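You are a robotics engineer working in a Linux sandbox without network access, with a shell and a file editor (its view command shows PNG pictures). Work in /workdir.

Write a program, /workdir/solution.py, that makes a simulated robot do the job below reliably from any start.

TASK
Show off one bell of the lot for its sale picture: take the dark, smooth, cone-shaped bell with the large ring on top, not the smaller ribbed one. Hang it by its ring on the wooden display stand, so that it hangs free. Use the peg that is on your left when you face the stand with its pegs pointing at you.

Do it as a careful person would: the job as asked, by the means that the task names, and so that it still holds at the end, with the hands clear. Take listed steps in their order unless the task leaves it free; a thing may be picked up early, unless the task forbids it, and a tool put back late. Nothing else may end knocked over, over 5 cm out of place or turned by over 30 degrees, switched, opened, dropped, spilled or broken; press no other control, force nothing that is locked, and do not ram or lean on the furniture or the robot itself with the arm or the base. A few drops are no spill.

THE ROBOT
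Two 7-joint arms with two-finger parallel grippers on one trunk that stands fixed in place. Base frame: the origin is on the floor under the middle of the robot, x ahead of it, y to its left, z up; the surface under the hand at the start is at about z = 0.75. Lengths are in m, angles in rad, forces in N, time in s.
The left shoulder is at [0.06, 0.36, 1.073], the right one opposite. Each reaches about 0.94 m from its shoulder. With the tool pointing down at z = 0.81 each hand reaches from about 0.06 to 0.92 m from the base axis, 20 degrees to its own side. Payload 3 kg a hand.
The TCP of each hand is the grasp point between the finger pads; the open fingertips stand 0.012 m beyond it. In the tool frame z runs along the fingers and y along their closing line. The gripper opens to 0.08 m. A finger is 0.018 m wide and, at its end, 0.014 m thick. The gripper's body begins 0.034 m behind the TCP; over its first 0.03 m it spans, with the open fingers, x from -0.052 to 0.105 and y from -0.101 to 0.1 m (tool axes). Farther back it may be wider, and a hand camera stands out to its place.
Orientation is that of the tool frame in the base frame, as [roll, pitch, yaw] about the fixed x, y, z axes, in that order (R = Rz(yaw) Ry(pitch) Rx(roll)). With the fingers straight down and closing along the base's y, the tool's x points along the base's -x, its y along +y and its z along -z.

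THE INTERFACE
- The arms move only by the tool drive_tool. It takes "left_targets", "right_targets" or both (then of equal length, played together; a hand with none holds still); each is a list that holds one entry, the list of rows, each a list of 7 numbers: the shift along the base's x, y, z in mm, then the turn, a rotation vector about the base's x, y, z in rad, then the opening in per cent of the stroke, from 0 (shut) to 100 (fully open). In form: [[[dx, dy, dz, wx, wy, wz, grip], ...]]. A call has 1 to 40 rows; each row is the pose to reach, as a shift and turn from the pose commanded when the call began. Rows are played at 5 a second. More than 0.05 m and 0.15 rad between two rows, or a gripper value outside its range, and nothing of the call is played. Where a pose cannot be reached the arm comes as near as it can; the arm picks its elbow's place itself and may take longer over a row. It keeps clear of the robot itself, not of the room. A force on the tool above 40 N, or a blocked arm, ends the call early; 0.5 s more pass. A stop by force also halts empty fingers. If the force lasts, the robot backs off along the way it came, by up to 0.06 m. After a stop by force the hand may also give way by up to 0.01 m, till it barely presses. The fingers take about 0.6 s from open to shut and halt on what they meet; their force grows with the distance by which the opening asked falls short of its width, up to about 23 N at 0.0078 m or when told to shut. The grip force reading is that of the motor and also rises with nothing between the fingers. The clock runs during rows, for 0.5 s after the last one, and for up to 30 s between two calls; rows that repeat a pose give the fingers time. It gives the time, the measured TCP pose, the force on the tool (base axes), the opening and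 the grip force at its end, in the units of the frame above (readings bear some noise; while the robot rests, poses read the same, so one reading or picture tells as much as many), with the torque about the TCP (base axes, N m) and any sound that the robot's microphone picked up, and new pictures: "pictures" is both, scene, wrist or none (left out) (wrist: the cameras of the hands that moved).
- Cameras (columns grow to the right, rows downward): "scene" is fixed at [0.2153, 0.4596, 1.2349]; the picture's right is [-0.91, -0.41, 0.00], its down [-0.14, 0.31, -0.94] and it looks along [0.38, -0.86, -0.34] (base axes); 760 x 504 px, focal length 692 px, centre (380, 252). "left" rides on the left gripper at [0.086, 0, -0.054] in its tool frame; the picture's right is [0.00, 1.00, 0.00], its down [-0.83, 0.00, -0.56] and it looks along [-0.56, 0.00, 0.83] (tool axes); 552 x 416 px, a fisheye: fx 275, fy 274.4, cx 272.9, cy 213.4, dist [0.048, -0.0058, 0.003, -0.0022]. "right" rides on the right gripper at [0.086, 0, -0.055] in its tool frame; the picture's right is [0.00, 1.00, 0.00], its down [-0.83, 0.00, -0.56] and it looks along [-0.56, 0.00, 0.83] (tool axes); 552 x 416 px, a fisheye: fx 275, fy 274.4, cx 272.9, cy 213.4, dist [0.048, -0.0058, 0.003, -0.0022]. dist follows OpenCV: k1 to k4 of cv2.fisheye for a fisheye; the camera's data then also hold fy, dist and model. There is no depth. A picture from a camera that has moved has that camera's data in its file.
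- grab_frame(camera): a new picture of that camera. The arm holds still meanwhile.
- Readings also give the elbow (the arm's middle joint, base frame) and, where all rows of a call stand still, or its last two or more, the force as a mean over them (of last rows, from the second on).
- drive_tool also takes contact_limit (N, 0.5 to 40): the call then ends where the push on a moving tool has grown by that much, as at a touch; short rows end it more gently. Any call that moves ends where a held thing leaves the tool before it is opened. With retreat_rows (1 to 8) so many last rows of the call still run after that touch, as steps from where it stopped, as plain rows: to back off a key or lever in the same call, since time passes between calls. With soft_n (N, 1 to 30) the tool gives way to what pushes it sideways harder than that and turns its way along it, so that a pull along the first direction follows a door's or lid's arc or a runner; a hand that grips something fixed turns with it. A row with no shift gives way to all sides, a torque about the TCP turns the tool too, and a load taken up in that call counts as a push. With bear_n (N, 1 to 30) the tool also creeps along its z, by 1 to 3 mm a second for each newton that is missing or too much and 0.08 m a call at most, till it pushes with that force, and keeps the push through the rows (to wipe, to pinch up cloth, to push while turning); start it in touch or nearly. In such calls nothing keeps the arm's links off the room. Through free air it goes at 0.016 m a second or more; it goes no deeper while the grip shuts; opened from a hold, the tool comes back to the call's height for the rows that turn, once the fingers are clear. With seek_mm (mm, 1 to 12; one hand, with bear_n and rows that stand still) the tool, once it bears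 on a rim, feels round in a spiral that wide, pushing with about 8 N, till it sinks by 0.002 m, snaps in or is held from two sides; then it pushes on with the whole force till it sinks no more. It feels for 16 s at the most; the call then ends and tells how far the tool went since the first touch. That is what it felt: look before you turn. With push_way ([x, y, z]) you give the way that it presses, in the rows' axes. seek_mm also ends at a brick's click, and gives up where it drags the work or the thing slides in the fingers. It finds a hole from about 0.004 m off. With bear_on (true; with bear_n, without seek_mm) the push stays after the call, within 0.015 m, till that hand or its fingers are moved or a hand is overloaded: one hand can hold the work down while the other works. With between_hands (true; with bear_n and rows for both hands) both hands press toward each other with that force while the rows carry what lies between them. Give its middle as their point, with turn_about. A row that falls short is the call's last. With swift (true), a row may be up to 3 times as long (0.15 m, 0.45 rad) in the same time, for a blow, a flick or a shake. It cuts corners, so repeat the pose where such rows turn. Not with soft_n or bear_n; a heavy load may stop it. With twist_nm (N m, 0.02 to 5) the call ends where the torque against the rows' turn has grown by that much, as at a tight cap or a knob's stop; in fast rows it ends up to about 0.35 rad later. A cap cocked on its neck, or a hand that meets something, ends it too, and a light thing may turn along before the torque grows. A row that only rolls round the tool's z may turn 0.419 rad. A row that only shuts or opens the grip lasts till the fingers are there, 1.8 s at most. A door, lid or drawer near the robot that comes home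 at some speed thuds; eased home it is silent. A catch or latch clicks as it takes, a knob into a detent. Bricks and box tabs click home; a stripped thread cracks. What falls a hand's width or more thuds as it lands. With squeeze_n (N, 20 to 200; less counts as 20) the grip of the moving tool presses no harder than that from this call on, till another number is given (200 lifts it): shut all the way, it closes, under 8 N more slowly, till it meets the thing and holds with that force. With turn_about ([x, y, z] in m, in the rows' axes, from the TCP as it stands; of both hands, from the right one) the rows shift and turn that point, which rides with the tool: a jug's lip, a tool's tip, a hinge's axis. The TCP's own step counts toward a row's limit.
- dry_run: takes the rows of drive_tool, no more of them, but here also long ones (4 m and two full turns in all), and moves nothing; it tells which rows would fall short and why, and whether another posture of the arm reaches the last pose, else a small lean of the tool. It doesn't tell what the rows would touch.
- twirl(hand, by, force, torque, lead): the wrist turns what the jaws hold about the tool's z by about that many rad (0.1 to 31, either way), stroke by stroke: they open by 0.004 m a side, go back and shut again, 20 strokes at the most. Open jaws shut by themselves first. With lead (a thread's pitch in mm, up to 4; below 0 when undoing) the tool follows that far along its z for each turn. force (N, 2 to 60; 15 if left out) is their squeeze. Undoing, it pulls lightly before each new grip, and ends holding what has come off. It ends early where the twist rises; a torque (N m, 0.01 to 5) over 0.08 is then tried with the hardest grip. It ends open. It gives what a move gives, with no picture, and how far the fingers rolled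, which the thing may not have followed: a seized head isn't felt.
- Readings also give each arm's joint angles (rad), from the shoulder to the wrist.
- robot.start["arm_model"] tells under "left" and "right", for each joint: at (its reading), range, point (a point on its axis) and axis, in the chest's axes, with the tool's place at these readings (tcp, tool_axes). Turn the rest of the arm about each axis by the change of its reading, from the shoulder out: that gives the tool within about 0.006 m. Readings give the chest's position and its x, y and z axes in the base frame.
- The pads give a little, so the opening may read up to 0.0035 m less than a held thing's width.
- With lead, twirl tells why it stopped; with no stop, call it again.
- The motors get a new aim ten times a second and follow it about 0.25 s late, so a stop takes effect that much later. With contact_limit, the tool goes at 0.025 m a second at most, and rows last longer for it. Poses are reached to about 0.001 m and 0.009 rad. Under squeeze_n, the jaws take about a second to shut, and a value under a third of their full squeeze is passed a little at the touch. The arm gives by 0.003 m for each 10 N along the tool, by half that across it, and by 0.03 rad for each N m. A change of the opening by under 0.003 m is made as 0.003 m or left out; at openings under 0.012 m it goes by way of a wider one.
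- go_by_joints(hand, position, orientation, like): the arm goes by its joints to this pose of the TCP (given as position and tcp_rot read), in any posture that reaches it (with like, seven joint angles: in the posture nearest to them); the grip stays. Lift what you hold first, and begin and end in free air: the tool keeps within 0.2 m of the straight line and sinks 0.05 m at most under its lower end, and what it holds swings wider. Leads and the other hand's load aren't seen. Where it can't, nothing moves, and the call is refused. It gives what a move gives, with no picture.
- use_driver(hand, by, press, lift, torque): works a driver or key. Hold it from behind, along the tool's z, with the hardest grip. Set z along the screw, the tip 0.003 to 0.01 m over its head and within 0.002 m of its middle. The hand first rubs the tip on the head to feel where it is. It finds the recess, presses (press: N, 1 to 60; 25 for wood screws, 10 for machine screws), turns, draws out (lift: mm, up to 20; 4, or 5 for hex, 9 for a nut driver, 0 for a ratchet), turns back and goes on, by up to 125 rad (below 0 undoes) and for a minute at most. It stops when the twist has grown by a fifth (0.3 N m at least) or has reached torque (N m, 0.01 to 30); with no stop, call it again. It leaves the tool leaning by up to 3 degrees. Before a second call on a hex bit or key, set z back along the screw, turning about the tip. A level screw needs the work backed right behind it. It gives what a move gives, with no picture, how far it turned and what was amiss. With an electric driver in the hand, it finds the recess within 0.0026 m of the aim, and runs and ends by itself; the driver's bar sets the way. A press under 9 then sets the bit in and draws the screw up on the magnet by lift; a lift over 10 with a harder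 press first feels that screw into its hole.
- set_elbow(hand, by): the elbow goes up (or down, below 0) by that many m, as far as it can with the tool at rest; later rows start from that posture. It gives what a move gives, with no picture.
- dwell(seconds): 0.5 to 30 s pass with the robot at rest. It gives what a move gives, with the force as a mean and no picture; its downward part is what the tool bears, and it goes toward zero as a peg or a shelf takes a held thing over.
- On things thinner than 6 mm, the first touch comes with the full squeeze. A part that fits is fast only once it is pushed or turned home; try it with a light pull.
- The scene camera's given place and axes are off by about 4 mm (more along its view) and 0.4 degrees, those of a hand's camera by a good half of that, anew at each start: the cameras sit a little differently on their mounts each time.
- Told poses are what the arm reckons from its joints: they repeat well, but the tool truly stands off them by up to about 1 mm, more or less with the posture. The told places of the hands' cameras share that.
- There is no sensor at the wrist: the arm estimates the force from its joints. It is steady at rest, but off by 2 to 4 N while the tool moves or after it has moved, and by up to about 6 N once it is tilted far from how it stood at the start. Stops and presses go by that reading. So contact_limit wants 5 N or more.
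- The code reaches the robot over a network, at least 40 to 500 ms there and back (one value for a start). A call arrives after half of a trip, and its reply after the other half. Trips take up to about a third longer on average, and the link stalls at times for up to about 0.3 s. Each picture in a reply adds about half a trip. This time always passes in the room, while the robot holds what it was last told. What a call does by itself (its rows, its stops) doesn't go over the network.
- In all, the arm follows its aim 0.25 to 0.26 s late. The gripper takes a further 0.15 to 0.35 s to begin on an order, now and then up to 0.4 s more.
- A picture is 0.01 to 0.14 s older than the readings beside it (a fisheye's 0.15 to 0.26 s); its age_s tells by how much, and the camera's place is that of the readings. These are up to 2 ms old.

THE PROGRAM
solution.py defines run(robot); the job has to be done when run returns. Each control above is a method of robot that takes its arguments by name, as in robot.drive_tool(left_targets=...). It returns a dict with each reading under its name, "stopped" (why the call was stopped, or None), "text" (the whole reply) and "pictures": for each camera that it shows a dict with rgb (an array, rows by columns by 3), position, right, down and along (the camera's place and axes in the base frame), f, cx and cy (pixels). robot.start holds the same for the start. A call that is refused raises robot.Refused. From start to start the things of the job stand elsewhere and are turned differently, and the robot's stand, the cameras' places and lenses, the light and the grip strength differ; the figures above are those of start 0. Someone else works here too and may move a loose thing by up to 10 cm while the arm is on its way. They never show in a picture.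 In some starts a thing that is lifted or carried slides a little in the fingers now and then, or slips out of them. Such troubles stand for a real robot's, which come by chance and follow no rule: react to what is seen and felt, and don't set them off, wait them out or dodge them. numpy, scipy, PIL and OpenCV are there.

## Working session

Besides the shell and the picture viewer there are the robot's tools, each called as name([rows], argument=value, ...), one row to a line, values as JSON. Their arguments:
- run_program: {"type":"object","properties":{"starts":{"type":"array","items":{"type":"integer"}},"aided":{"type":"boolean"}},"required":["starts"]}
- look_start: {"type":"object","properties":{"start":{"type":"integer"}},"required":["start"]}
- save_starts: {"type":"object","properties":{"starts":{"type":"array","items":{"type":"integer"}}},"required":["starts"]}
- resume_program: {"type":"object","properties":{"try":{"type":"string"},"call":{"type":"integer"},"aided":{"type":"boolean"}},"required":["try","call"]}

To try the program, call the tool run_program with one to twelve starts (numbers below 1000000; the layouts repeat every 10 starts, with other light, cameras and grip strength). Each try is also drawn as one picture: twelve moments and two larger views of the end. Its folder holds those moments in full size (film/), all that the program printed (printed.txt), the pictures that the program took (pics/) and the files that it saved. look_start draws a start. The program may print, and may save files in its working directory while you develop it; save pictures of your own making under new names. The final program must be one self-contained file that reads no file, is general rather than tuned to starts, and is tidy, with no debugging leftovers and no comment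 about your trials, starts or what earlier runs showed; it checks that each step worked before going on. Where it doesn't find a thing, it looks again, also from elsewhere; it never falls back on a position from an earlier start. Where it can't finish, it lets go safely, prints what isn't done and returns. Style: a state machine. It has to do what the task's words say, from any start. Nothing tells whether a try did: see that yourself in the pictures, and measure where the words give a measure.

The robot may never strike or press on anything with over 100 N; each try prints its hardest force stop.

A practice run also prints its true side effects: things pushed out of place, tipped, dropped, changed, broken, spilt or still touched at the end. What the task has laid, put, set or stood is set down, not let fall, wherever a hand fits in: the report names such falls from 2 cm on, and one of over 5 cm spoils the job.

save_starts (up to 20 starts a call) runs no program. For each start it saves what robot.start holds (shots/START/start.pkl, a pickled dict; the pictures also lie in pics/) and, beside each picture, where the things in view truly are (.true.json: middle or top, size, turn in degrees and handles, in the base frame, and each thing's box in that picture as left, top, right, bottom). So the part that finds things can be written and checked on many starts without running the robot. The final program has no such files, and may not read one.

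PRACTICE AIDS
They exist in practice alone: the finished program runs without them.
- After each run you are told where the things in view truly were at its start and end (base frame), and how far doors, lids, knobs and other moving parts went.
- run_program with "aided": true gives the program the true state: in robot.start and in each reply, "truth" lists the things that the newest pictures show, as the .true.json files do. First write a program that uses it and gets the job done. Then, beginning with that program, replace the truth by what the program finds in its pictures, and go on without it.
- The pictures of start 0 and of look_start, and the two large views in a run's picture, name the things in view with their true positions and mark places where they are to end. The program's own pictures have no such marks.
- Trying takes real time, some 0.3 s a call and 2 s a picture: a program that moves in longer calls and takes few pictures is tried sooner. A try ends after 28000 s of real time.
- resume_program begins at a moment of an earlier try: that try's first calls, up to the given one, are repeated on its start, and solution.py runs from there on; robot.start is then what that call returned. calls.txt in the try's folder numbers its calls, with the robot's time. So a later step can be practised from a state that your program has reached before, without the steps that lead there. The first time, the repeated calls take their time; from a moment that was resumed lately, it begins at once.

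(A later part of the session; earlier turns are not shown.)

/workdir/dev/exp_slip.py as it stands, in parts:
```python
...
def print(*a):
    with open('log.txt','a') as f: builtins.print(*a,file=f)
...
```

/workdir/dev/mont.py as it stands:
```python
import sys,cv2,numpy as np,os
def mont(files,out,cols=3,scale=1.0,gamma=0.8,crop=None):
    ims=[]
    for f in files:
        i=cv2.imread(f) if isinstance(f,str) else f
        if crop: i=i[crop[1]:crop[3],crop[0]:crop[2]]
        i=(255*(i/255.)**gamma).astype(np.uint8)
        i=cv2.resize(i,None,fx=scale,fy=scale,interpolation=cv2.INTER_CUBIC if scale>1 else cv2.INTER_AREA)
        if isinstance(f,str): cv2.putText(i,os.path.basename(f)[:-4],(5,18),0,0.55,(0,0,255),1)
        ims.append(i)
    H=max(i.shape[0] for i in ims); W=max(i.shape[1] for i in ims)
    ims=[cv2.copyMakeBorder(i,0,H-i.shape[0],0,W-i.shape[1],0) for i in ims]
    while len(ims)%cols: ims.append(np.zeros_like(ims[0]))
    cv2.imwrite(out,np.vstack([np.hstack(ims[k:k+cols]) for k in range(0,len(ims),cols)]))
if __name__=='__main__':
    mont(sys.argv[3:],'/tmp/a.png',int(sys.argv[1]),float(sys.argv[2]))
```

View /tmp/thread.png

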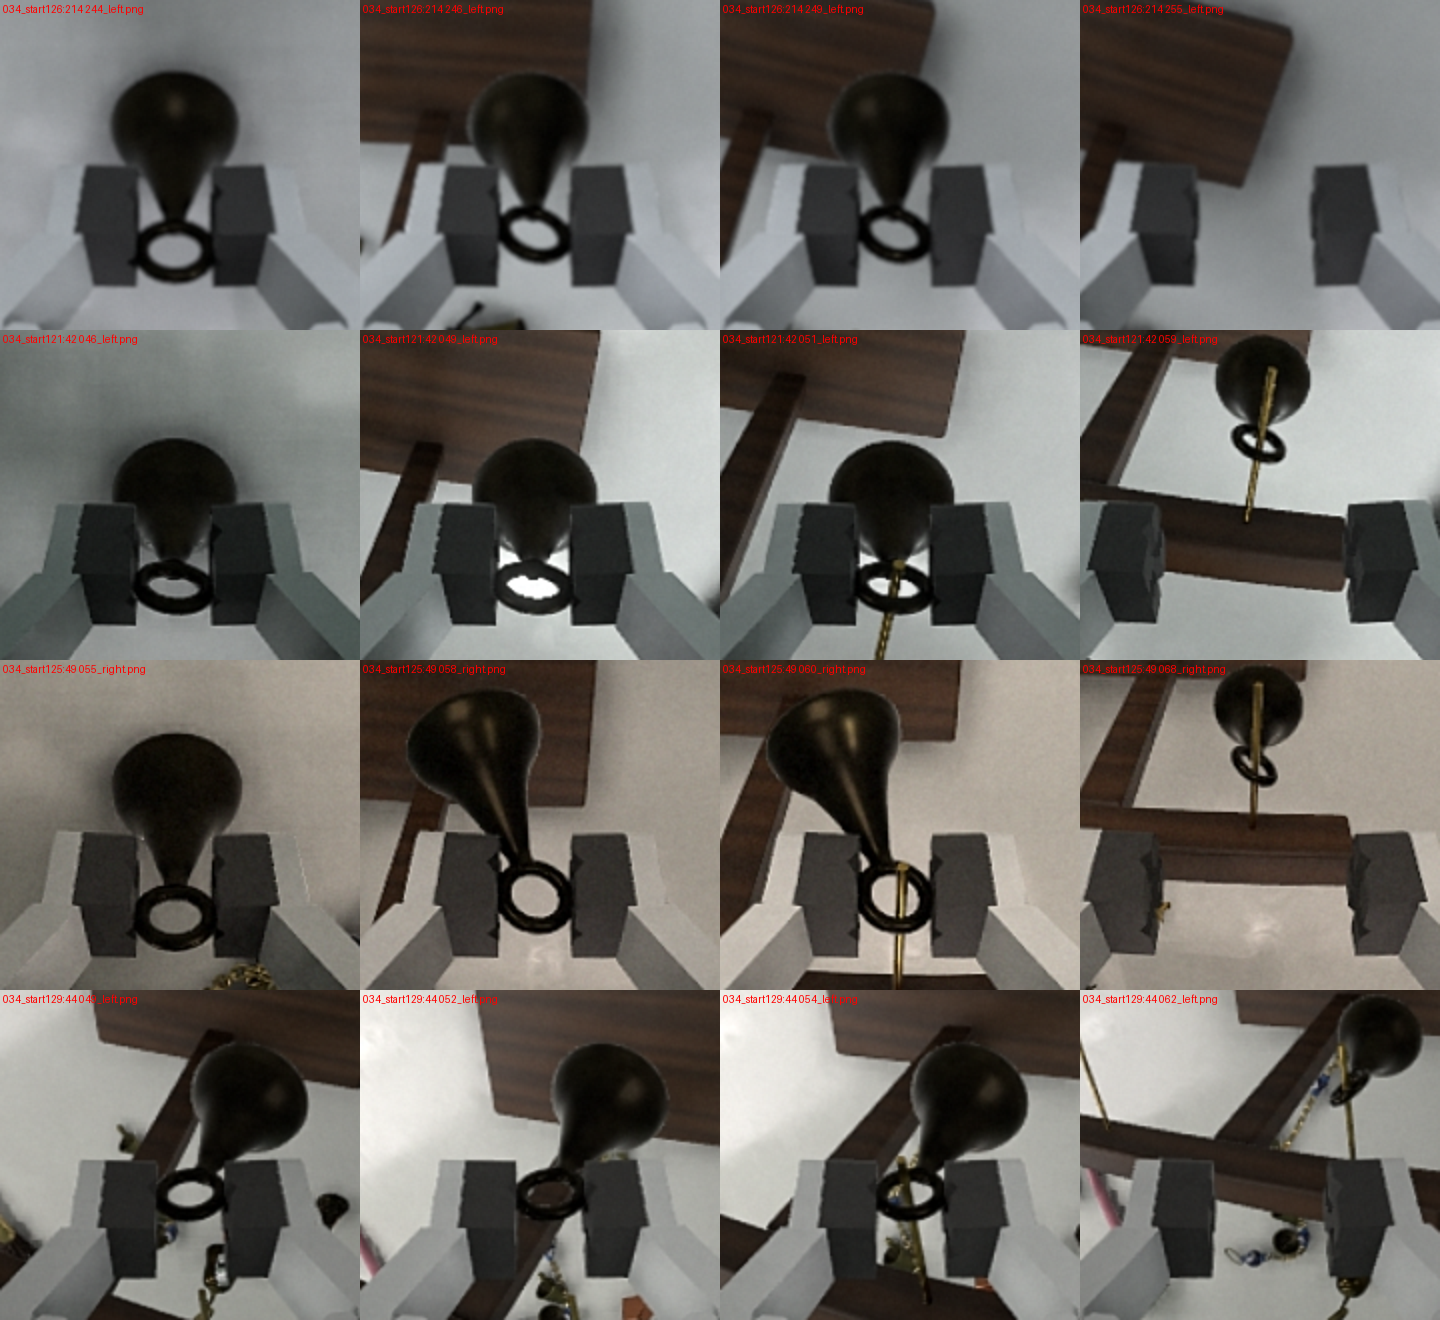

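```bash
cd /workdir && cat parts/30_view.py; cat dev/util.py; grep -n "def held_score" -A8 parts/40_find.py
```

```text
# ---------------------------------------------------------------- pictures

class View:
    """A picture with its camera.

    mount is the camera's correction (shift and turn in its own axes); all
    views of one camera share it. tool and width tell where the fingers are.
    """

    def __init__(self, picture, mount, tool=None, width=0.0):
        u, _, vt = np.linalg.svd(np.array([picture["right"], picture["down"], picture["along"]], float).T)
        self.told = Pose(picture["position"], u @ vt)
        self.mount, self.tool, self.width = mount, tool, width
        self.focal = np.array([picture["f"], picture.get("fy", picture["f"])], float)
        self.middle = np.array([picture["cx"], picture["cy"]], float) - 0.5
        self.dist = np.array(picture["dist"], float) if picture.get("model") == "fisheye" else None
        rgb = picture["rgb"].astype(np.float32)
        self.size = np.array(rgb.shape[1::-1])
        self.usable = self.usable_pixels()
        self.rgb = rgb / self.table_white(rgb)
        self.grey = self.rgb @ np.float32([0.5, 0.35, 0.15])
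        red, green, blue = np.moveaxis(cv2.GaussianBlur(self.rgb, (0, 0), 0.9), -1, 0)
        light = (red + green + blue) / 3
        redness = (red - green) / (light + 0.05)
        self.wood = ramp(redness, 0.05, 0.13) * ramp(light, 0.70, 0.55) * ramp(green - blue, 0.14, 0.08)
        self.dark = ramp(self.grey, 0.55, 0.25) * (1 - 0.8 * ramp(red - green, 0.03, 0.07))
        self.brass = np.minimum(red, green * 1.15) - blue
        self.bare = self.bare_depth()

    @property
    def camera(self):
        return self.told @ Pose(self.mount[:3], turn(self.mount[3:]))

    def project(self, points):
        q = self.camera.local(points)
        side = np.hypot(q[..., 0], q[..., 1]) + 1e-12
        angle = np.minimum(np.arctan2(side, q[..., 2]), 1.45)
        if self.dist is None:
            radius = np.tan(angle)
        else:
            radius = angle * np.polyval(np.r_[self.dist[::-1], 1], angle * angle)
        return q[..., :2] * (radius / side)[..., None] * self.focal + self.middle

    def sample(self, image, pixels, outside=0.0):
        """Interpolated values of image at the pixels."""
        return ndimage.map_coordinates(image, [pixels[..., 1], pixels[..., 0]], order=1, cval=outside,
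                                       output=np.float32)

    def lookup(self, image, pixels):
        """Values of image at the nearest pixels; the picture's rim stands for all beyond it."""
        index = np.clip(pixels + 0.5, 0, self.size - 1).astype(np.int32)
        return image[index[..., 1], index[..., 0]]

    def usable_pixels(self):
        """Pixels that show the room, not the lens's dark corners or the hand itself."""
        columns, rows = self.size
        mask = np.zeros((rows, columns), np.uint8)
        mask[2:-2, 2:-2] = 1
        if self.tool is None:
            return mask > 0
        u, v = np.meshgrid(np.arange(columns), np.arange(rows))
        mask[np.hypot((u - self.middle[0]) / self.focal[0], (v - self.middle[1]) / self.focal[1]) > 1.08] = 0
        room = mask.copy()
        for box in finger_boxes(self.width):
            corners = np.array(list(itertools.product(*box.T)))
            cv2.fillConvexPoly(mask, cv2.convexHull(self.project(self.tool.apply(corners)).astype(np.int32)), 0)
        brim = np.array([[-0.017, y, -0.034] for y in np.linspace(-0.11, 0.11, 23)])
        brim = self.project(self.tool.apply(brim))
        below = [[brim[-1, 0], 2 * rows], [brim[0, 0], 2 * rows]]
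        cv2.fillPoly(mask, [np.vstack([brim, below]).astype(np.int32)], 0)
        return (cv2.erode(mask, np.ones((7, 7), np.uint8)) & room) > 0

    def bare_depth(self):
        """How many pixels each pixel lies within the bare white table; highlights don't count."""
        rgb = cv2.blur(self.rgb, (3, 3))
        grey = cv2.GaussianBlur(self.grey, (0, 0), 0.6)
        white = (grey > 0.62) & (np.ptp(rgb, axis=-1) < 0.075 * rgb.mean(-1))
        white &= grey > 0.88 * cv2.morphologyEx(grey, cv2.MORPH_CLOSE, disc(3))
        return cv2.distanceTransform(cv2.morphologyEx(np.uint8(white), cv2.MORPH_OPEN, disc(2)), cv2.DIST_L2, 3)

    def table_white(self, rgb):
        """The colour of the white table in this picture."""
        pixels = rgb[::3, ::3][self.usable[::3, ::3]]
        light = pixels.min(1)
        low, high = np.percentile(light, [60, 90])
        return np.maximum(np.median(pixels[(light >= low) & (light <= high)], axis=0), 20)


def disc(radius):
    return np.uint8(np.hypot(*np.mgrid[-radius:radius + 1, -radius:radius + 1]) <= radius + 0.3)


def ramp(value, zero, one):
    return np.clip((value - zero) / (one - zero), 0, 1)


# ----------------------------------------------------------- outline fitting

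Edges = namedtuple("Edges", "points normals scale offset strength parts")
Fit = namedtuple("Fit", "pose support seen")


def find_edges(view, shape, pose, reach, hidden=None):
    """Seek the step from dark to lighter across the shape's outline, within reach pixels."""
    eye = view.camera.p
    pixel = np.linalg.norm(pose.p - eye) / view.focal[0]
    points, normals, parts = shape.outline(pose.local(eye), max(0.0008, 1.2 * pixel))
    points, normals = pose.apply(points), normals @ pose.R.T
    keep = view.lookup(view.usable, view.project(points))
    if hidden is not None:
        keep &= ~hidden(view, points)
    points, normals, parts = points[keep], normals[keep], parts[keep]
    scale = view.focal[0] / np.linalg.norm(points - eye, axis=1)
    start = view.project(points)
    across = view.project(points + normals / scale[:, None]) - start
    steps = np.arange(-reach - 1.5, reach + 1.6, 0.5)
    line = view.sample(view.grey, start[:, None] + steps[:, None] * across[:, None], 0.5)
    rise, inside, steps = line[:, 4:] - line[:, :-4], line[:, :-4], steps[2:-2]
    contrast = rise / (inside + 0.15)
    peak = (rise[:, 1:-1] >= rise[:, 2:]) & (rise[:, 1:-1] > rise[:, :-2])
    merit = peak * np.minimum(contrast[:, 1:-1], 1.0) * np.exp(-0.5 * (steps[1:-1] / reach) ** 2)
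    rows, best = np.arange(len(points)), merit.argmax(1) + 1
    before, top, after = rise[rows, best - 1], rise[rows, best], rise[rows, best + 1]
    offset = steps[best] + 0.25 * np.clip((after - before) / (2 * top - before - after + 1e-6), -1, 1)
    strength = ramp(contrast[rows, best], 0.08, 0.30) * (merit.max(1, initial=0) > 0)
    return Edges(points, normals, scale, offset, strength, parts)


def fit_pose(shape, pose, views, spread, reaches, hidden=None, calibrate=False):
    """Move a shape's pose onto its outline in the views.

    spread holds how far the pose is trusted: three shifts and three turns
    along the base's axes. With calibrate, the views' shared camera mount is
    corrected too. The result tells, for each part of the shape, the share of
    the visible outline that lies on an edge and the number of points seen.
    """
    start, mount, swell = pose, views[0].mount, 0.0
    mount_spread = np.array([0.003] * 3 + [0.005] * 3) if calibrate else np.full(6, 1e-9)
    trust = 1 / np.r_[spread, mount_spread, 0.2] ** 2
    for reach in reaches:
        rows, offsets, weights = [], [], []
        for view in views:
            e, camera = find_edges(view, shape, pose, reach, hidden), view.camera
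            rows.append(np.c_[e.normals, np.cross(e.points - pose.p, e.normals), -e.normals @ camera.R,
                              -np.cross(e.points - camera.p, e.normals) @ camera.R, 1 / e.scale]
                        * e.scale[:, None])
            offsets.append(e.offset - swell)
            weights.append(e.strength)
        rows, offsets, weights = np.vstack(rows), np.concatenate(offsets), np.concatenate(weights)
        drift = np.r_[pose.p - start.p, turn_vector(pose.R @ start.R.T), mount * calibrate, swell]
        step = np.zeros(13)
        for softness in (max(0.6, reach / 2), max(0.5, reach / 4), max(0.4, reach / 5)):
            w = weights / (1 + ((offsets - rows @ step) / softness) ** 2) / (2 * softness) ** 2
            step = np.linalg.solve(rows.T @ (rows * w[:, None]) + np.diag(trust),
                                   rows.T @ (w * offsets) - trust * drift)
        pose = Pose(pose.p + step[:3], turn(step[3:6]) @ pose.R)
        swell += step[12]
        if calibrate:
            mount += step[6:12]
    return judge(shape, pose, views, hidden)


def judge(shape, pose, views, hidden=None):
    on_edge, seen = np.zeros(3), np.zeros(3)
    for view in views:
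        e = find_edges(view, shape, pose, 2.5, hidden)
        allowed = np.maximum(1.0, 0.0007 * e.scale)
        on_edge += np.bincount(e.parts, e.strength * ramp(np.abs(e.offset) / allowed, 1.5, 0.8), 3)
        seen += np.bincount(e.parts, minlength=3)
    return Fit(pose, on_edge / np.maximum(seen, 1), seen)


import sys,json,glob,re,os
sys.path.insert(0,'/workdir/dev'); 
import numpy as np, cv2
from mont import mont
def load(*parts):
    g={'__name__':'sol'}
    for f in sorted(glob.glob('/workdir/parts/*.py')):
        if not parts or os.path.basename(f)[:2] in parts: exec(compile(open(f).read(),f,'exec'),g)
    return g
def loadpic(path):
    path=re.sub(r'\.(png|json)$','',path)
    d=json.load(open(path+'.json')); d['rgb']=cv2.imread(path+'.png')[:,:,::-1].copy(); return d
def mkview(g,path,mount=None,width=0.08):
    d=loadpic(path); mount=np.zeros(6) if mount is None else mount
    if 'scene' in path: return g['View'](d,mount)
    A=np.array([d['right'],d['down'],d['along']]).T
    s=0.563;c=0.8264
    At=np.array([[0,1,0],[-c,0,-s],[-s,0,c]]).T
    R=A@At.T; u,_,vt=np.linalg.svd(R); R=u@vt
    tool=g['Pose'](np.array(d['position'])-R@[0.086,0,-0.054],R)
    return g['View'](d,mount,tool,width)
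def draw(g,v,items,centre=None,r=None,size=400,gamma=0.7):
    """items: (shape,pose)"""
    pts=[]
    for sh,po in items:
        p,n,pa=sh.outline(po.local(v.camera.p),0.0008); pts.append(v.project(po.apply(p)))
    if centre is None:
        a=np.vstack(pts); centre=(a.min(0)+a.max(0))/2; r=r or max(a.max(0)-a.min(0))/2*1.4+4
    k=size/2/r; M=np.array([[k,0,size/2-k*centre[0]],[0,k,size/2-k*centre[1]]])
    im=(np.clip(v.rgb[:,:,::-1]*.85,0,1)**gamma*255).astype(np.uint8); im[~v.usable]=im[~v.usable]*.6+np.array([90,0,0])
    im=cv2.warpAffine(im,M,(size,size),flags=cv2.INTER_CUBIC)
    for P in pts:
        for u in P@M[:,:2].T+M[:,2]: cv2.circle(im,(int(u[0]*16),int(u[1]*16)),14,(0,255,0),-1,cv2.LINE_AA,4)
    return im
import pickle
def calls(run):
    """recorded calls of a run, with rgb put back"""
    C=pickle.load(open(f'/workdir/runs/{run}/calls.pkl','rb'))
    files=[f for f in sorted(glob.glob(f'/workdir/runs/{run}/pics/*.png'),key=lambda f:int(os.path.basename(f).split('_')[0]))]
    first=[f for f in files if os.path.basename(f).startswith('000_')]; rest=[f for f in files if f not in first]
    for k,(name,kw,rep) in enumerate(C):
        if isinstance(rep,tuple): continue
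        for cam,p in rep['pictures'].items():
            if k==0: f=[f for f in first if cam in f][0]
            else: f=rest.pop(0); assert cam in f,(f,cam)
            p['file']=f
    return C
def runviews(g,run):
    C=calls(run); R=dict(C[0][2]); arms={s:g['Arm'](None,s,R) for s in('left','right')}; V=[]; T={}
    for k,(name,kw,rep) in enumerate(C):
        if isinstance(rep,tuple): continue
        for t in rep.get('truth',[]) or []: T[t['name']]=t
        if name=='grab_frame':
            a=arms.get(kw['camera'])
            if a is None: continue
            p=rep['pictures'][a.side]; p['rgb']=cv2.imread(p['file'])[:,:,::-1].copy()
            v=g['View'](p,a.mount,a.pose,a.width); v.side=a.side; v.call=k; v.file=p['file']; v.truth=dict(T); V.append(v)
        elif name!='dry_run': R.update(rep)
    return arms,V,T
def mapimg(m):
    h=np.clip((m.clutter-.75)/.15,0,1)
    im=cv2.applyColorMap((h*255).astype(np.uint8),cv2.COLORMAP_JET); im[m.clutter<.7501]=255; im[(m.clutter<.7501)&(m.room==0)]=215; im[~m.on_table]=150; im[m.clutter>2]=60
    im[m.skyline>np.maximum(m.clutter,.7501)]=(40,80,120)
    return np.ascontiguousarray(im[::-1,::-1])
def someviews(g,run,lo,hi):
    C=calls(run); R=dict(C[0][2]); arms={s:g['Arm'](None,s,R) for s in('left','right')}; V=[]; T={}
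    L=open(f'/workdir/runs/{run}/log.txt').read()
    for m in re.finditer(r'calibrate (\w+) .*mount \[(.*)\]',L): arms[m[1]].mount[:]=np.array(m[2].split(),float)/1000
    for k,(name,kw,rep) in enumerate(C[:hi+1]):
        if isinstance(rep,tuple): continue
        for t in rep.get('truth',[]) or []: T[t['name']]=t
        if name=='grab_frame':
            if k<lo: continue
            a=arms.get(kw['camera']); p=rep['pictures'][a.side]; p['rgb']=cv2.imread(p['file'])[:,:,::-1].copy()
            v=g['View'](p,a.mount,a.pose,a.width); v.side=a.side; v.call=k; v.file=p['file']; v.truth=dict(T); V.append(v)
        elif name!='dry_run': R.update(rep)
    m=re.findall(r'calibrate \w+ stand \[(.*?)\]',L)[0]; st=T['display stand']
    stand=g['Pose'](np.array(m.split(),float)/1000,g['turn'](np.radians(st['yaw'])*g['Z']))
    return arms,V,T,stand
def scene(g,name,run=None):
    """bell, planner and arms from a pickled map"""
    bp,bR,sp,sR,d=pickle.load(open(f'/tmp/{name}.pkl','rb')); m=g['TableMap'].__new__(g['TableMap']); m.__dict__.update(d); m.covered=d.get('covered',0*d['room']); m.stand=g['Pose'](sp,sR); m.grown={}
    R=dict(pickle.load(open(f'/workdir/runs/{run or name}/calls.pkl','rb'))[0][2]); arms=[g['Arm'](None,s,R) for s in('left','right')]
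    return g['Pose'](bp,bR),g['Planner'](arms,m),arms
77:def held_score(fit):
78-    """Like bell_score, for a bell that is known to be near and whose ring may be hidden."""
79-    return float(fit.support @ fit.seen / max(fit.seen.sum(), 50))
80-
81-
82-def floor_under(points, stand):
83-    on_base = (np.abs(stand.local(points)[..., :2]) < STAND.BOXES[STAND.BASE, 1, :2]).all(-1)
84-    return TABLE_Z + on_base * STAND.BOXES[STAND.BASE, 1, 2]
85-
```

```bash
cd /workdir && cat > solution.py <<'E'
import pickle
def run(robot):
    s=robot.start
    print({k:s[k] for k in s if k in('left_position','left_tcp_rot','left_grip_width','left_grip_force')})
    r=robot.grab_frame(camera='left')
    for t in r.get('truth',[]):
        if t['name'] in('ring top bell','display stand','left peg of the display stand'): print({k:v for k,v in t.items() if k!='box'})
    pickle.dump((dict(s),r),open('moment.pkl','wb'))
E
grep -n "" runs/034_start126/calls.txt | sed -n '13,18p;206,214p' | cut -d: -f2 | tr '\n' ';'; ls runs/034_start126/pics | grep png | sed -n '4,11p' | tr '\n' ' '
```

```text
13 20.6 s drive_tool;14 20.7 s grab_frame;15 23.9 s drive_tool;16 24.0 s grab_frame;17 27.2 s drive_tool;18 27.3 s grab_frame;206 441.4 s drive_tool;207 441.4 s grab_frame;208 443.7 s drive_tool;209 443.7 s grab_frame;210 457.1 s drive_tool;211 457.2 s grab_frame;212 467.3 s drive_tool;213 467.4 s grab_frame;214 469.4 s drive_tool;006_left.png 008_left.png 011_left.png 013_left.png 017_left.png 019_left.png 022_left.png 026_left.png 
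```

resume_program(try="034_start126", call=212, aided=true)

```text
start 126: the program ran to its end; ended at 467 s after 1 calls; force stops 0; side effects: ring bell is still touched; picture: runs/036_start126/film.png
truly, at the start (base frame, m): ring top bell middle [0.77, 0.202, 0.774], turned -93.0 degrees; left peg of the display stand top [0.429, -0.057, 0.939], turned -43.0 degrees; brass turtle middle [0.583, 0.311, 0.757], turned -50.0 degrees; ball can lid middle [0.729, 0.535, 0.957], turned -55.0 degrees; tennis ball middle [0.73, 0.533, 0.918], turned -90.0 degrees; large poly bag middle [0.562, 0.444, 0.752]; tiny string bell middle [0.613, 0.105, 0.761], turned to 0.1 degrees (shut 0.0, open 360.0); iron frog figurine middle [0.698, 0.44, 0.767], turned -120.0 degrees; small string bell middle [0.74, 0.165, 0.764], turned to -3.0 degrees (shut 0.0, open 360.0); small chain bell clapper middle [0.663, -0.134, 0.753], turned to 0.0 degrees (shut -26.0, open 26.0); small chain bell middle [0.676, -0.131, 0.756], turned to -0.2 degrees (shut 0.0, open 360.0); tennis ball can middle [0.729, 0.535, 0.854], turned -55.0 degrees; postal scale middle [0.58, -0.48, 0.759], turned -90.0 degrees; makeup brush middle [0.74, -0.37, 0.766], turned -10.0 degrees; display stand middle [0.467, -0.09, 0.849], turned -43.0 degrees; medium chain bell clapper middle [0.736, -0.155, 0.754], turned to 0.0 degrees (shut -25.0, open 25.0)
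truly, at the end (base frame, m): ring top bell middle [0.388, -0.1, 0.929], turned -46.0 degrees; left peg of the display stand top [0.43, -0.057, 0.939], turned -43.0 degrees; display stand middle [0.467, -0.09, 0.849], turned -43.0 degrees; tiny chain bell middle [0.625, -0.033, 0.756], turned to 0.0 degrees (shut 0.0, open 360.0); small chain bell clapper middle [0.663, -0.134, 0.753], turned to 0.0 degrees (shut -26.0, open 26.0); small chain bell middle [0.676, -0.131, 0.756], turned to -0.2 degrees (shut 0.0, open 360.0); tiny string bell middle [0.613, 0.105, 0.761], turned to 0.1 degrees (shut 0.0, open 360.0); postal scale tare button middle [0.494, -0.535, 0.769], slid to -0.0 (shut 0.0, open 0.002); mini cow bell clip jaw middle [0.754, -0.049, 0.793], turned to -0.0 degrees (shut 0.0, open 32.0); medium chain bell clapper middle [0.736, -0.155, 0.754], turned to 0.0 degrees (shut -25.0, open 25.0); mini cow bell clip middle [0.759, -0.048, 0.787], turned to -0.6 degrees (shut -55.0, open 55.0); medium chain bell middle [0.75, -0.153, 0.757], turned to -1.3 degrees (shut 0.0, open 360.0); mini cow bell clip jaw middle [0.772, -0.086, 0.793], turned to -0.0 degrees (shut 0.0, open 32.0); mini cow bell middle [0.757, -0.049, 0.762], turned -81.0 degrees; postal scale middle [0.58, -0.48, 0.759], turned -90.0 degrees; mini cow bell clip middle [0.777, -0.085, 0.787], turned to -0.6 degrees (shut -55.0, open 55.0)
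truly, parts that move: tiny string bell turns from 0 (shut) to 360 (open) degrees: 0.1 at the start, 0.1 to 0.1 on the way, 0.1 at the end; small string bell turns from 0 (shut) to 360 (open) degrees: -3 at the start, -3 to -3 on the way, -3 at the end; small chain bell clapper turns from -26 (shut) to 26 (open) degrees: 0 at the start, 0 to 0 on the way, 0 at the end; small chain bell turns from 0 (shut) to 360 (open) degrees: -0.2 at the start, -0.2 to -0.2 on the way, -0.2 at the end; medium chain bell clapper turns from -25 (shut) to 25 (open) degrees: 0 at the start, 0 to 0 on the way, 0 at the end; medium chain bell turns from 0 (shut) to 360 (open) degrees: -1.3 at the start, -1.3 to -1.3 on the way, -1.3 at the end; large chain bell turns from 0 (shut) to 360 (open) degrees: 0.3 at the start, 0.3 to 0.3 on the way, 0.3 at the end; mini cow bell clip jaw turns from 0 (shut) to 32 (open) degrees: -0 at the start, -0 to -0 on the way, -0 at the end
{'left_position': [0.3864, -0.1026, 0.9492], 'left_tcp_rot': [3.119, -0.229, -2.1], 'left_grip_width': 0.0133, 'left_grip_force': 22.5}
{'name': 'ring top bell', 'centre': [0.388, -0.1, 0.929], 'size': [0.029, 0.029, 0.047], 'yaw': -46.0, 'tilt': 1, 'foot_top_z': [0.905, 0.953]}
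{'name': 'left peg of the display stand', 'top': [0.43, -0.057, 0.939], 'size': [0.008, 0.049], 'yaw': -43.0}
{'name': 'display stand', 'centre': [0.467, -0.09, 0.849], 'size': [0.16, 0.1, 0.198], 'yaw': -43.0, 'tilt': 0, 'foot_top_z': [0.75, 0.948]}
```

save_starts(starts=[126])

```text
shots/126: start.pkl, pics/000_scene.true.json, pics/000_right.true.json, pics/000_left.true.json
```

```bash
cd /workdir && cat > solution.py <<'E'
import numpy as np
def run(robot):
    d=np.array([0.679,0.727,-0.101]); at=-36
    for goal in (-18,-8,-3,1,5,10,17,24):
        n=max(1,int(np.ceil((goal-at)/7.5)))
        rows=[list(map(float,d*(goal-at)*(k+1)/n))+[0,0,0,100*0.0121/0.08] for k in range(n)]
        r=robot.drive_tool(left_targets=[rows+rows[-1:]]); at=goal
        g=robot.grab_frame(camera='left')
        T={t['name']:t for t in g.get('truth',[])}
        b,s=T.get('ring top bell',{}),T.get('display stand',{})
        print(goal,r['stopped'],r['left_grip_width'],r['left_grip_force'],b.get('centre'),b.get('yaw'),b.get('tilt'),s.get('centre'),s.get('yaw'))
        if r['stopped']: break
E
```

```text
(no output)
```

resume_program(try="034_start126", call=212, aided=true)

```text
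start 126: the program ran to its end; ended at 472 s after 8 calls; force stops 0; side effects: none; picture: runs/038_start126/film.png
truly, at the start (base frame, m): ring top bell middle [0.77, 0.202, 0.774], turned -93.0 degrees; left peg of the display stand top [0.429, -0.057, 0.939], turned -43.0 degrees; brass turtle middle [0.583, 0.311, 0.757], turned -50.0 degrees; ball can lid middle [0.729, 0.535, 0.957], turned -55.0 degrees; tennis ball middle [0.73, 0.533, 0.918], turned -90.0 degrees; large poly bag middle [0.562, 0.444, 0.752]; tiny string bell middle [0.613, 0.105, 0.761], turned to 0.1 degrees (shut 0.0, open 360.0); iron frog figurine middle [0.698, 0.44, 0.767], turned -120.0 degrees; small string bell middle [0.74, 0.165, 0.764], turned to -3.0 degrees (shut 0.0, open 360.0); small chain bell clapper middle [0.663, -0.134, 0.753], turned to 0.0 degrees (shut -26.0, open 26.0); small chain bell middle [0.676, -0.131, 0.756], turned to -0.2 degrees (shut 0.0, open 360.0); tennis ball can middle [0.729, 0.535, 0.854], turned -55.0 degrees; postal scale middle [0.58, -0.48, 0.759], turned -90.0 degrees; makeup brush middle [0.74, -0.37, 0.766], turned -10.0 degrees; display stand middle [0.467, -0.09, 0.849], turned -43.0 degrees; medium chain bell clapper middle [0.736, -0.155, 0.754], turned to 0.0 degrees (shut -25.0, open 25.0)
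truly, at the end (base frame, m): ring top bell middle [0.414, -0.07, 0.925], turned -102.0 degrees; left peg of the display stand top [0.43, -0.055, 0.939], turned -44.0 degrees; display stand middle [0.467, -0.089, 0.849], turned -44.0 degrees; tiny chain bell middle [0.625, -0.033, 0.756], turned to 0.0 degrees (shut 0.0, open 360.0); small chain bell clapper middle [0.663, -0.134, 0.753], turned to 0.0 degrees (shut -26.0, open 26.0); tiny string bell middle [0.613, 0.105, 0.761], turned to 0.1 degrees (shut 0.0, open 360.0); small chain bell middle [0.676, -0.131, 0.756], turned to -0.2 degrees (shut 0.0, open 360.0); mini cow bell clip jaw middle [0.754, -0.049, 0.793], turned to -0.0 degrees (shut 0.0, open 32.0); mini cow bell clip middle [0.759, -0.048, 0.787], turned to -0.6 degrees (shut -55.0, open 55.0); medium chain bell clapper middle [0.736, -0.155, 0.754], turned to 0.0 degrees (shut -25.0, open 25.0); postal scale tare button middle [0.494, -0.535, 0.769], slid to -0.0 (shut 0.0, open 0.002); mini cow bell clip jaw middle [0.772, -0.086, 0.793], turned to -0.0 degrees (shut 0.0, open 32.0); mini cow bell middle [0.757, -0.049, 0.762], turned -81.0 degrees; medium chain bell middle [0.75, -0.153, 0.757], turned to -1.3 degrees (shut 0.0, open 360.0); ribbed bell middle [0.755, -0.003, 0.766], turned -42.0 degrees; mini cow bell clip middle [0.777, -0.085, 0.787], turned to -0.6 degrees (shut -55.0, open 55.0)
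truly, parts that move: tiny string bell turns from 0 (shut) to 360 (open) degrees: 0.1 at the start, 0.1 to 0.1 on the way, 0.1 at the end; small string bell turns from 0 (shut) to 360 (open) degrees: -3 at the start, -3 to -3 on the way, -3 at the end; small chain bell clapper turns from -26 (shut) to 26 (open) degrees: 0 at the start, 0 to 0 on the way, 0 at the end; small chain bell turns from 0 (shut) to 360 (open) degrees: -0.2 at the start, -0.2 to -0.2 on the way, -0.2 at the end; medium chain bell clapper turns from -25 (shut) to 25 (open) degrees: 0 at the start, 0 to 0 on the way, 0 at the end; tiny chain bell turns from 0 (shut) to 360 (open) degrees: 0 at the start, 0 to 0 on the way, 0 at the end; postal scale tare button slides from 0 (shut) to 2 (open) mm: -0 at the start, -0 to -0 on the way, -0 at the end; mini cow bell clip jaw turns from 0 (shut) to 32 (open) degrees: -0 at the start, -0 to -0 on the way, -0 at the end
-18 None 0.0133 21.5 [0.4, -0.087, 0.926] -46.0 1 [0.467, -0.09, 0.849] -43.0
-8 None 0.0133 21.9 [0.408, -0.079, 0.926] -46.0 1 [0.467, -0.09, 0.849] -43.0
-3 None 0.0133 22.0 [0.411, -0.076, 0.926] -46.0 1 [0.467, -0.09, 0.849] -43.0
1 stopped in row 2 (left hand): the held thing left the tool; the commanded pose is now the measured one 0.0049 13.2 [0.414, -0.071, 0.925] -102.0 7 [0.467, -0.089, 0.849] -44.0
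```

```bash
cd /workdir && python - <<'E'
from PIL import Image
import glob
fs=[f for f in sorted(glob.glob('runs/038_start126/pics/*left.png'))][-4:]
print(fs)
W,H=400,440
im=Image.new('RGB',(W*4,H))
for i,f in enumerate(fs): im.paste(Image.open(f).crop((220,255,320,365)).resize((W,H),Image.BICUBIC).point(lambda v:255*(v/255)**0.7),(W*i,0))
im.save('/tmp/t.png')
E
```

```text
['runs/038_start126/pics/251_left.png', 'runs/038_start126/pics/253_left.png', 'runs/038_start126/pics/255_left.png', 'runs/038_start126/pics/257_left.png']
```

View /tmp/t.png

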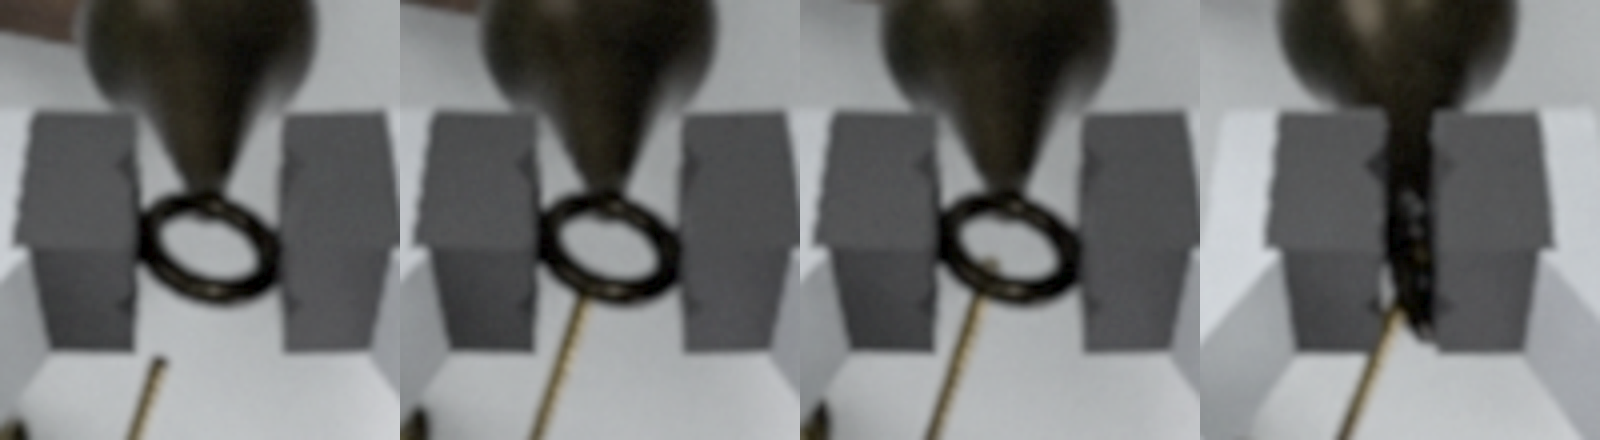

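```bash
cd /workdir && cat > solution.py <<'E'
import numpy as np
def run(robot):
    d=np.array([0.679,0.727,-0.101]); at=-36; side=np.array([-0.731,0.682,0])
    robot.drive_tool(left_targets=[[list(map(float,1.5*side))+[0,0,0,100*0.0121/0.08]]*2])
    for goal in (-18,-8,-3,1,5,10,17,24):
        n=max(1,int(np.ceil((goal-at)/7.5)))
        rows=[list(map(float,d*(goal-at)*(k+1)/n))+[0,0,0,100*0.0121/0.08] for k in range(n)]
        r=robot.drive_tool(left_targets=[rows+rows[-1:]]); at=goal
        g=robot.grab_frame(camera='left')
        T={t['name']:t for t in g.get('truth',[])}
        b,s=T.get('ring top bell',{}),T.get('display stand',{})
        print(goal,r['stopped'],r['left_position'],r['left_grip_width'],r['left_grip_force'],b.get('centre'),b.get('yaw'),b.get('tilt'),s.get('centre'),s.get('yaw'))
        if r['stopped']: break
E
```

```text
(no output)
```

resume_program(try="034_start126", call=212, aided=true)

```text
start 126: the program ran to its end; ended at 473 s after 9 calls; force stops 0; side effects: none; picture: runs/039_start126/film.png
truly, at the start (base frame, m): ring top bell middle [0.77, 0.202, 0.774], turned -93.0 degrees; left peg of the display stand top [0.429, -0.057, 0.939], turned -43.0 degrees; brass turtle middle [0.583, 0.311, 0.757], turned -50.0 degrees; ball can lid middle [0.729, 0.535, 0.957], turned -55.0 degrees; tennis ball middle [0.73, 0.533, 0.918], turned -90.0 degrees; large poly bag middle [0.562, 0.444, 0.752]; tiny string bell middle [0.613, 0.105, 0.761], turned to 0.1 degrees (shut 0.0, open 360.0); iron frog figurine middle [0.698, 0.44, 0.767], turned -120.0 degrees; small string bell middle [0.74, 0.165, 0.764], turned to -3.0 degrees (shut 0.0, open 360.0); small chain bell clapper middle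 [0.663, -0.134, 0.753], turned to 0.0 degrees (shut -26.0, open 26.0); small chain bell middle [0.676, -0.131, 0.756], turned to -0.2 degrees (shut 0.0, open 360.0); tennis ball can middle [0.729, 0.535, 0.854], turned -55.0 degrees; postal scale middle [0.58, -0.48, 0.759], turned -90.0 degrees; makeup brush middle [0.74, -0.37, 0.766], turned -10.0 degrees; display stand middle [0.467, -0.09, 0.849], turned -43.0 degrees; medium chain bell clapper middle [0.736, -0.155, 0.754], turned to 0.0 degrees (shut -25.0, open 25.0)
truly, at the end (base frame, m): ring top bell middle [0.414, -0.068, 0.925], turned -103.0 degrees; left peg of the display stand top [0.429, -0.054, 0.939], turned -45.0 degrees; display stand middle [0.466, -0.088, 0.849], turned -45.0 degrees; tiny chain bell middle [0.625, -0.033, 0.756], turned to 0.0 degrees (shut 0.0, open 360.0); small chain bell clapper middle [0.663, -0.134, 0.753], turned to 0.0 degrees (shut -26.0, open 26.0); tiny string bell middle [0.613, 0.105, 0.761], turned to 0.1 degrees (shut 0.0, open 360.0); small chain bell middle [0.676, -0.131, 0.756], turned to -0.2 degrees (shut 0.0, open 360.0); mini cow bell clip jaw middle [0.754, -0.049, 0.793], turned to -0.0 degrees (shut 0.0, open 32.0); mini cow bell clip middle [0.759, -0.048, 0.787], turned to -0.6 degrees (shut -55.0, open 55.0); postal scale tare button middle [0.494, -0.535, 0.769], slid to -0.0 (shut 0.0, open 0.002); medium chain bell clapper middle [0.736, -0.155, 0.754], turned to 0.0 degrees (shut -25.0, open 25.0); mini cow bell clip jaw middle [0.772, -0.086, 0.793], turned to -0.0 degrees (shut 0.0, open 32.0); mini cow bell middle [0.757, -0.049, 0.762], turned -81.0 degrees; medium chain bell middle [0.75, -0.153, 0.757], turned to -1.3 degrees (shut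 0.0, open 360.0); ribbed bell middle [0.755, -0.003, 0.766], turned -42.0 degrees; mini cow bell clip middle [0.777, -0.085, 0.787], turned to -0.6 degrees (shut -55.0, open 55.0)
truly, parts that move: tiny string bell turns from 0 (shut) to 360 (open) degrees: 0.1 at the start, 0.1 to 0.1 on the way, 0.1 at the end; small string bell turns from 0 (shut) to 360 (open) degrees: -3 at the start, -3 to -3 on the way, -3 at the end; small chain bell clapper turns from -26 (shut) to 26 (open) degrees: 0 at the start, 0 to 0 on the way, 0 at the end; small chain bell turns from 0 (shut) to 360 (open) degrees: -0.2 at the start, -0.2 to -0.2 on the way, -0.2 at the end; medium chain bell clapper turns from -25 (shut) to 25 (open) degrees: 0 at the start, 0 to 0 on the way, 0 at the end; tiny chain bell turns from 0 (shut) to 360 (open) degrees: 0 at the start, 0 to 0 on the way, 0 at the end; postal scale tare button slides from 0 (shut) to 2 (open) mm: -0 at the start, -0 to -0 on the way, -0 at the end; mini cow bell clip jaw turns from 0 (shut) to 32 (open) degrees: -0 at the start, -0 to -0 on the way, -0 at the end
-18 None [0.3983, -0.0879, 0.9473] 0.0133 22.2 [0.4, -0.085, 0.927] -46.0 1 [0.467, -0.09, 0.849] -43.0
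-8 None [0.4048, -0.0808, 0.9466] 0.0133 21.7 [0.406, -0.078, 0.926] -46.0 1 [0.467, -0.09, 0.849] -43.0
-3 None [0.4083, -0.0769, 0.946] 0.0133 21.7 [0.41, -0.074, 0.925] -46.0 1 [0.467, -0.09, 0.849] -43.0
1 stopped in row 2 (left hand): the held thing left the tool; the commanded pose is now the measured one [0.4109, -0.0744, 0.9463] 0.0047 13.6 [0.413, -0.071, 0.925] -103.0 10 [0.466, -0.088, 0.849] -45.0
```

```bash
cd /workdir && sed -i 's/d=np.array(\[0.679,0.727,-0.101\])/d=np.array([-0.679,-0.727,-0.101])/; /1.5\*side/d' solution.py && cat solution.py | head -5
```

```text
import numpy as np
def run(robot):
    d=np.array([-0.679,-0.727,-0.101]); at=-36; side=np.array([-0.731,0.682,0])
    for goal in (-18,-8,-3,1,5,10,17,24):
        n=max(1,int(np.ceil((goal-at)/7.5)))
```

resume_program(try="034_start126", call=212, aided=true)

```text
start 126: the program ran to its end; ended at 476 s after 16 calls; force stops 0; side effects: ring bell is still touched; picture: runs/040_start126/film.png
truly, at the start (base frame, m): ring top bell middle [0.77, 0.202, 0.774], turned -93.0 degrees; left peg of the display stand top [0.429, -0.057, 0.939], turned -43.0 degrees; brass turtle middle [0.583, 0.311, 0.757], turned -50.0 degrees; ball can lid middle [0.729, 0.535, 0.957], turned -55.0 degrees; tennis ball middle [0.73, 0.533, 0.918], turned -90.0 degrees; large poly bag middle [0.562, 0.444, 0.752]; tiny string bell middle [0.613, 0.105, 0.761], turned to 0.1 degrees (shut 0.0, open 360.0); iron frog figurine middle [0.698, 0.44, 0.767], turned -120.0 degrees; small string bell middle [0.74, 0.165, 0.764], turned to -3.0 degrees (shut 0.0, open 360.0); small chain bell clapper middle [0.663, -0.134, 0.753], turned to 0.0 degrees (shut -26.0, open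 26.0); small chain bell middle [0.676, -0.131, 0.756], turned to -0.2 degrees (shut 0.0, open 360.0); tennis ball can middle [0.729, 0.535, 0.854], turned -55.0 degrees; postal scale middle [0.58, -0.48, 0.759], turned -90.0 degrees; makeup brush middle [0.74, -0.37, 0.766], turned -10.0 degrees; display stand middle [0.467, -0.09, 0.849], turned -43.0 degrees; medium chain bell clapper middle [0.736, -0.155, 0.754], turned to 0.0 degrees (shut -25.0, open 25.0)
truly, at the end (base frame, m): ring top bell middle [0.347, -0.143, 0.923], turned -46.0 degrees; display stand middle [0.467, -0.09, 0.849], turned -43.0 degrees; tiny chain bell middle [0.625, -0.033, 0.756], turned to 0.0 degrees (shut 0.0, open 360.0); small chain bell clapper middle [0.663, -0.134, 0.753], turned to 0.0 degrees (shut -26.0, open 26.0); small chain bell middle [0.676, -0.131, 0.756], turned to -0.2 degrees (shut 0.0, open 360.0); postal scale tare button middle [0.494, -0.535, 0.769], slid to -0.0 (shut 0.0, open 0.002); tiny string bell middle [0.613, 0.105, 0.761], turned to 0.1 degrees (shut 0.0, open 360.0); postal scale middle [0.58, -0.48, 0.759], turned -90.0 degrees; pen middle [0.515, -0.625, 0.755], turned -30.0 degrees; medium chain bell clapper middle [0.736, -0.155, 0.754], turned to 0.0 degrees (shut -25.0, open 25.0); medium chain bell middle [0.75, -0.153, 0.757], turned to -1.3 degrees (shut 0.0, open 360.0); mini cow bell clip jaw middle [0.754, -0.049, 0.793], turned to -0.0 degrees (shut 0.0, open 32.0)
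truly, parts that move: tiny string bell turns from 0 (shut) to 360 (open) degrees: 0.1 at the start, 0.1 to 0.1 on the way, 0.1 at the end; small string bell turns from 0 (shut) to 360 (open) degrees: -3 at the start, -3 to -3 on the way, -3 at the end; small chain bell clapper turns from -26 (shut) to 26 (open) degrees: 0 at the start, 0 to 0 on the way, 0 at the end; small chain bell turns from 0 (shut) to 360 (open) degrees: -0.2 at the start, -0.2 to -0.2 on the way, -0.2 at the end; medium chain bell clapper turns from -25 (shut) to 25 (open) degrees: 0 at the start, 0 to 0 on the way, 0 at the end; tiny chain bell turns from 0 (shut) to 360 (open) degrees: 0 at the start, 0 to 0 on the way, 0 at the end; postal scale tare button slides from 0 (shut) to 2 (open) mm: -0 at the start, -0 to -0 on the way, -0 at the end; mini cow bell clip jaw turns from 0 (shut) to 32 (open) degrees: -0 at the start, -0 to -0 on the way, -0 at the end
-18 None [0.3748, -0.1152, 0.9471] 0.0133 21.9 [0.376, -0.113, 0.927] -46.0 1 [0.467, -0.09, 0.849] -43.0
-8 None [0.3681, -0.1229, 0.9461] 0.0133 21.9 [0.369, -0.12, 0.926] -46.0 1 [0.467, -0.09, 0.849] -43.0
-3 None [0.3645, -0.1268, 0.946] 0.0133 22.0 [0.366, -0.124, 0.926] -46.0 1 [0.467, -0.09, 0.849] -43.0
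1 None [0.3621, -0.1294, 0.9449] 0.0133 22.1 [0.364, -0.127, 0.924] -46.0 1 [0.467, -0.09, 0.849] -43.0
5 None [0.3592, -0.1322, 0.9449] 0.0133 21.6 [0.361, -0.13, 0.924] -46.0 1 [0.467, -0.09, 0.849] -43.0
10 None [0.3554, -0.1355, 0.9449] 0.0133 22.3 [0.357, -0.133, 0.924] -46.0 1 [0.467, -0.09, 0.849] -43.0
17 None [0.3502, -0.1411, 0.9436] 0.0133 21.8 [0.352, -0.138, 0.923] -46.0 1 [0.467, -0.09, 0.849] -43.0
24 None [0.3461, -0.1457, 0.9432] 0.0133 21.8 [0.347, -0.143, 0.923] -46.0 1 [0.467, -0.09, 0.849] -43.0
```

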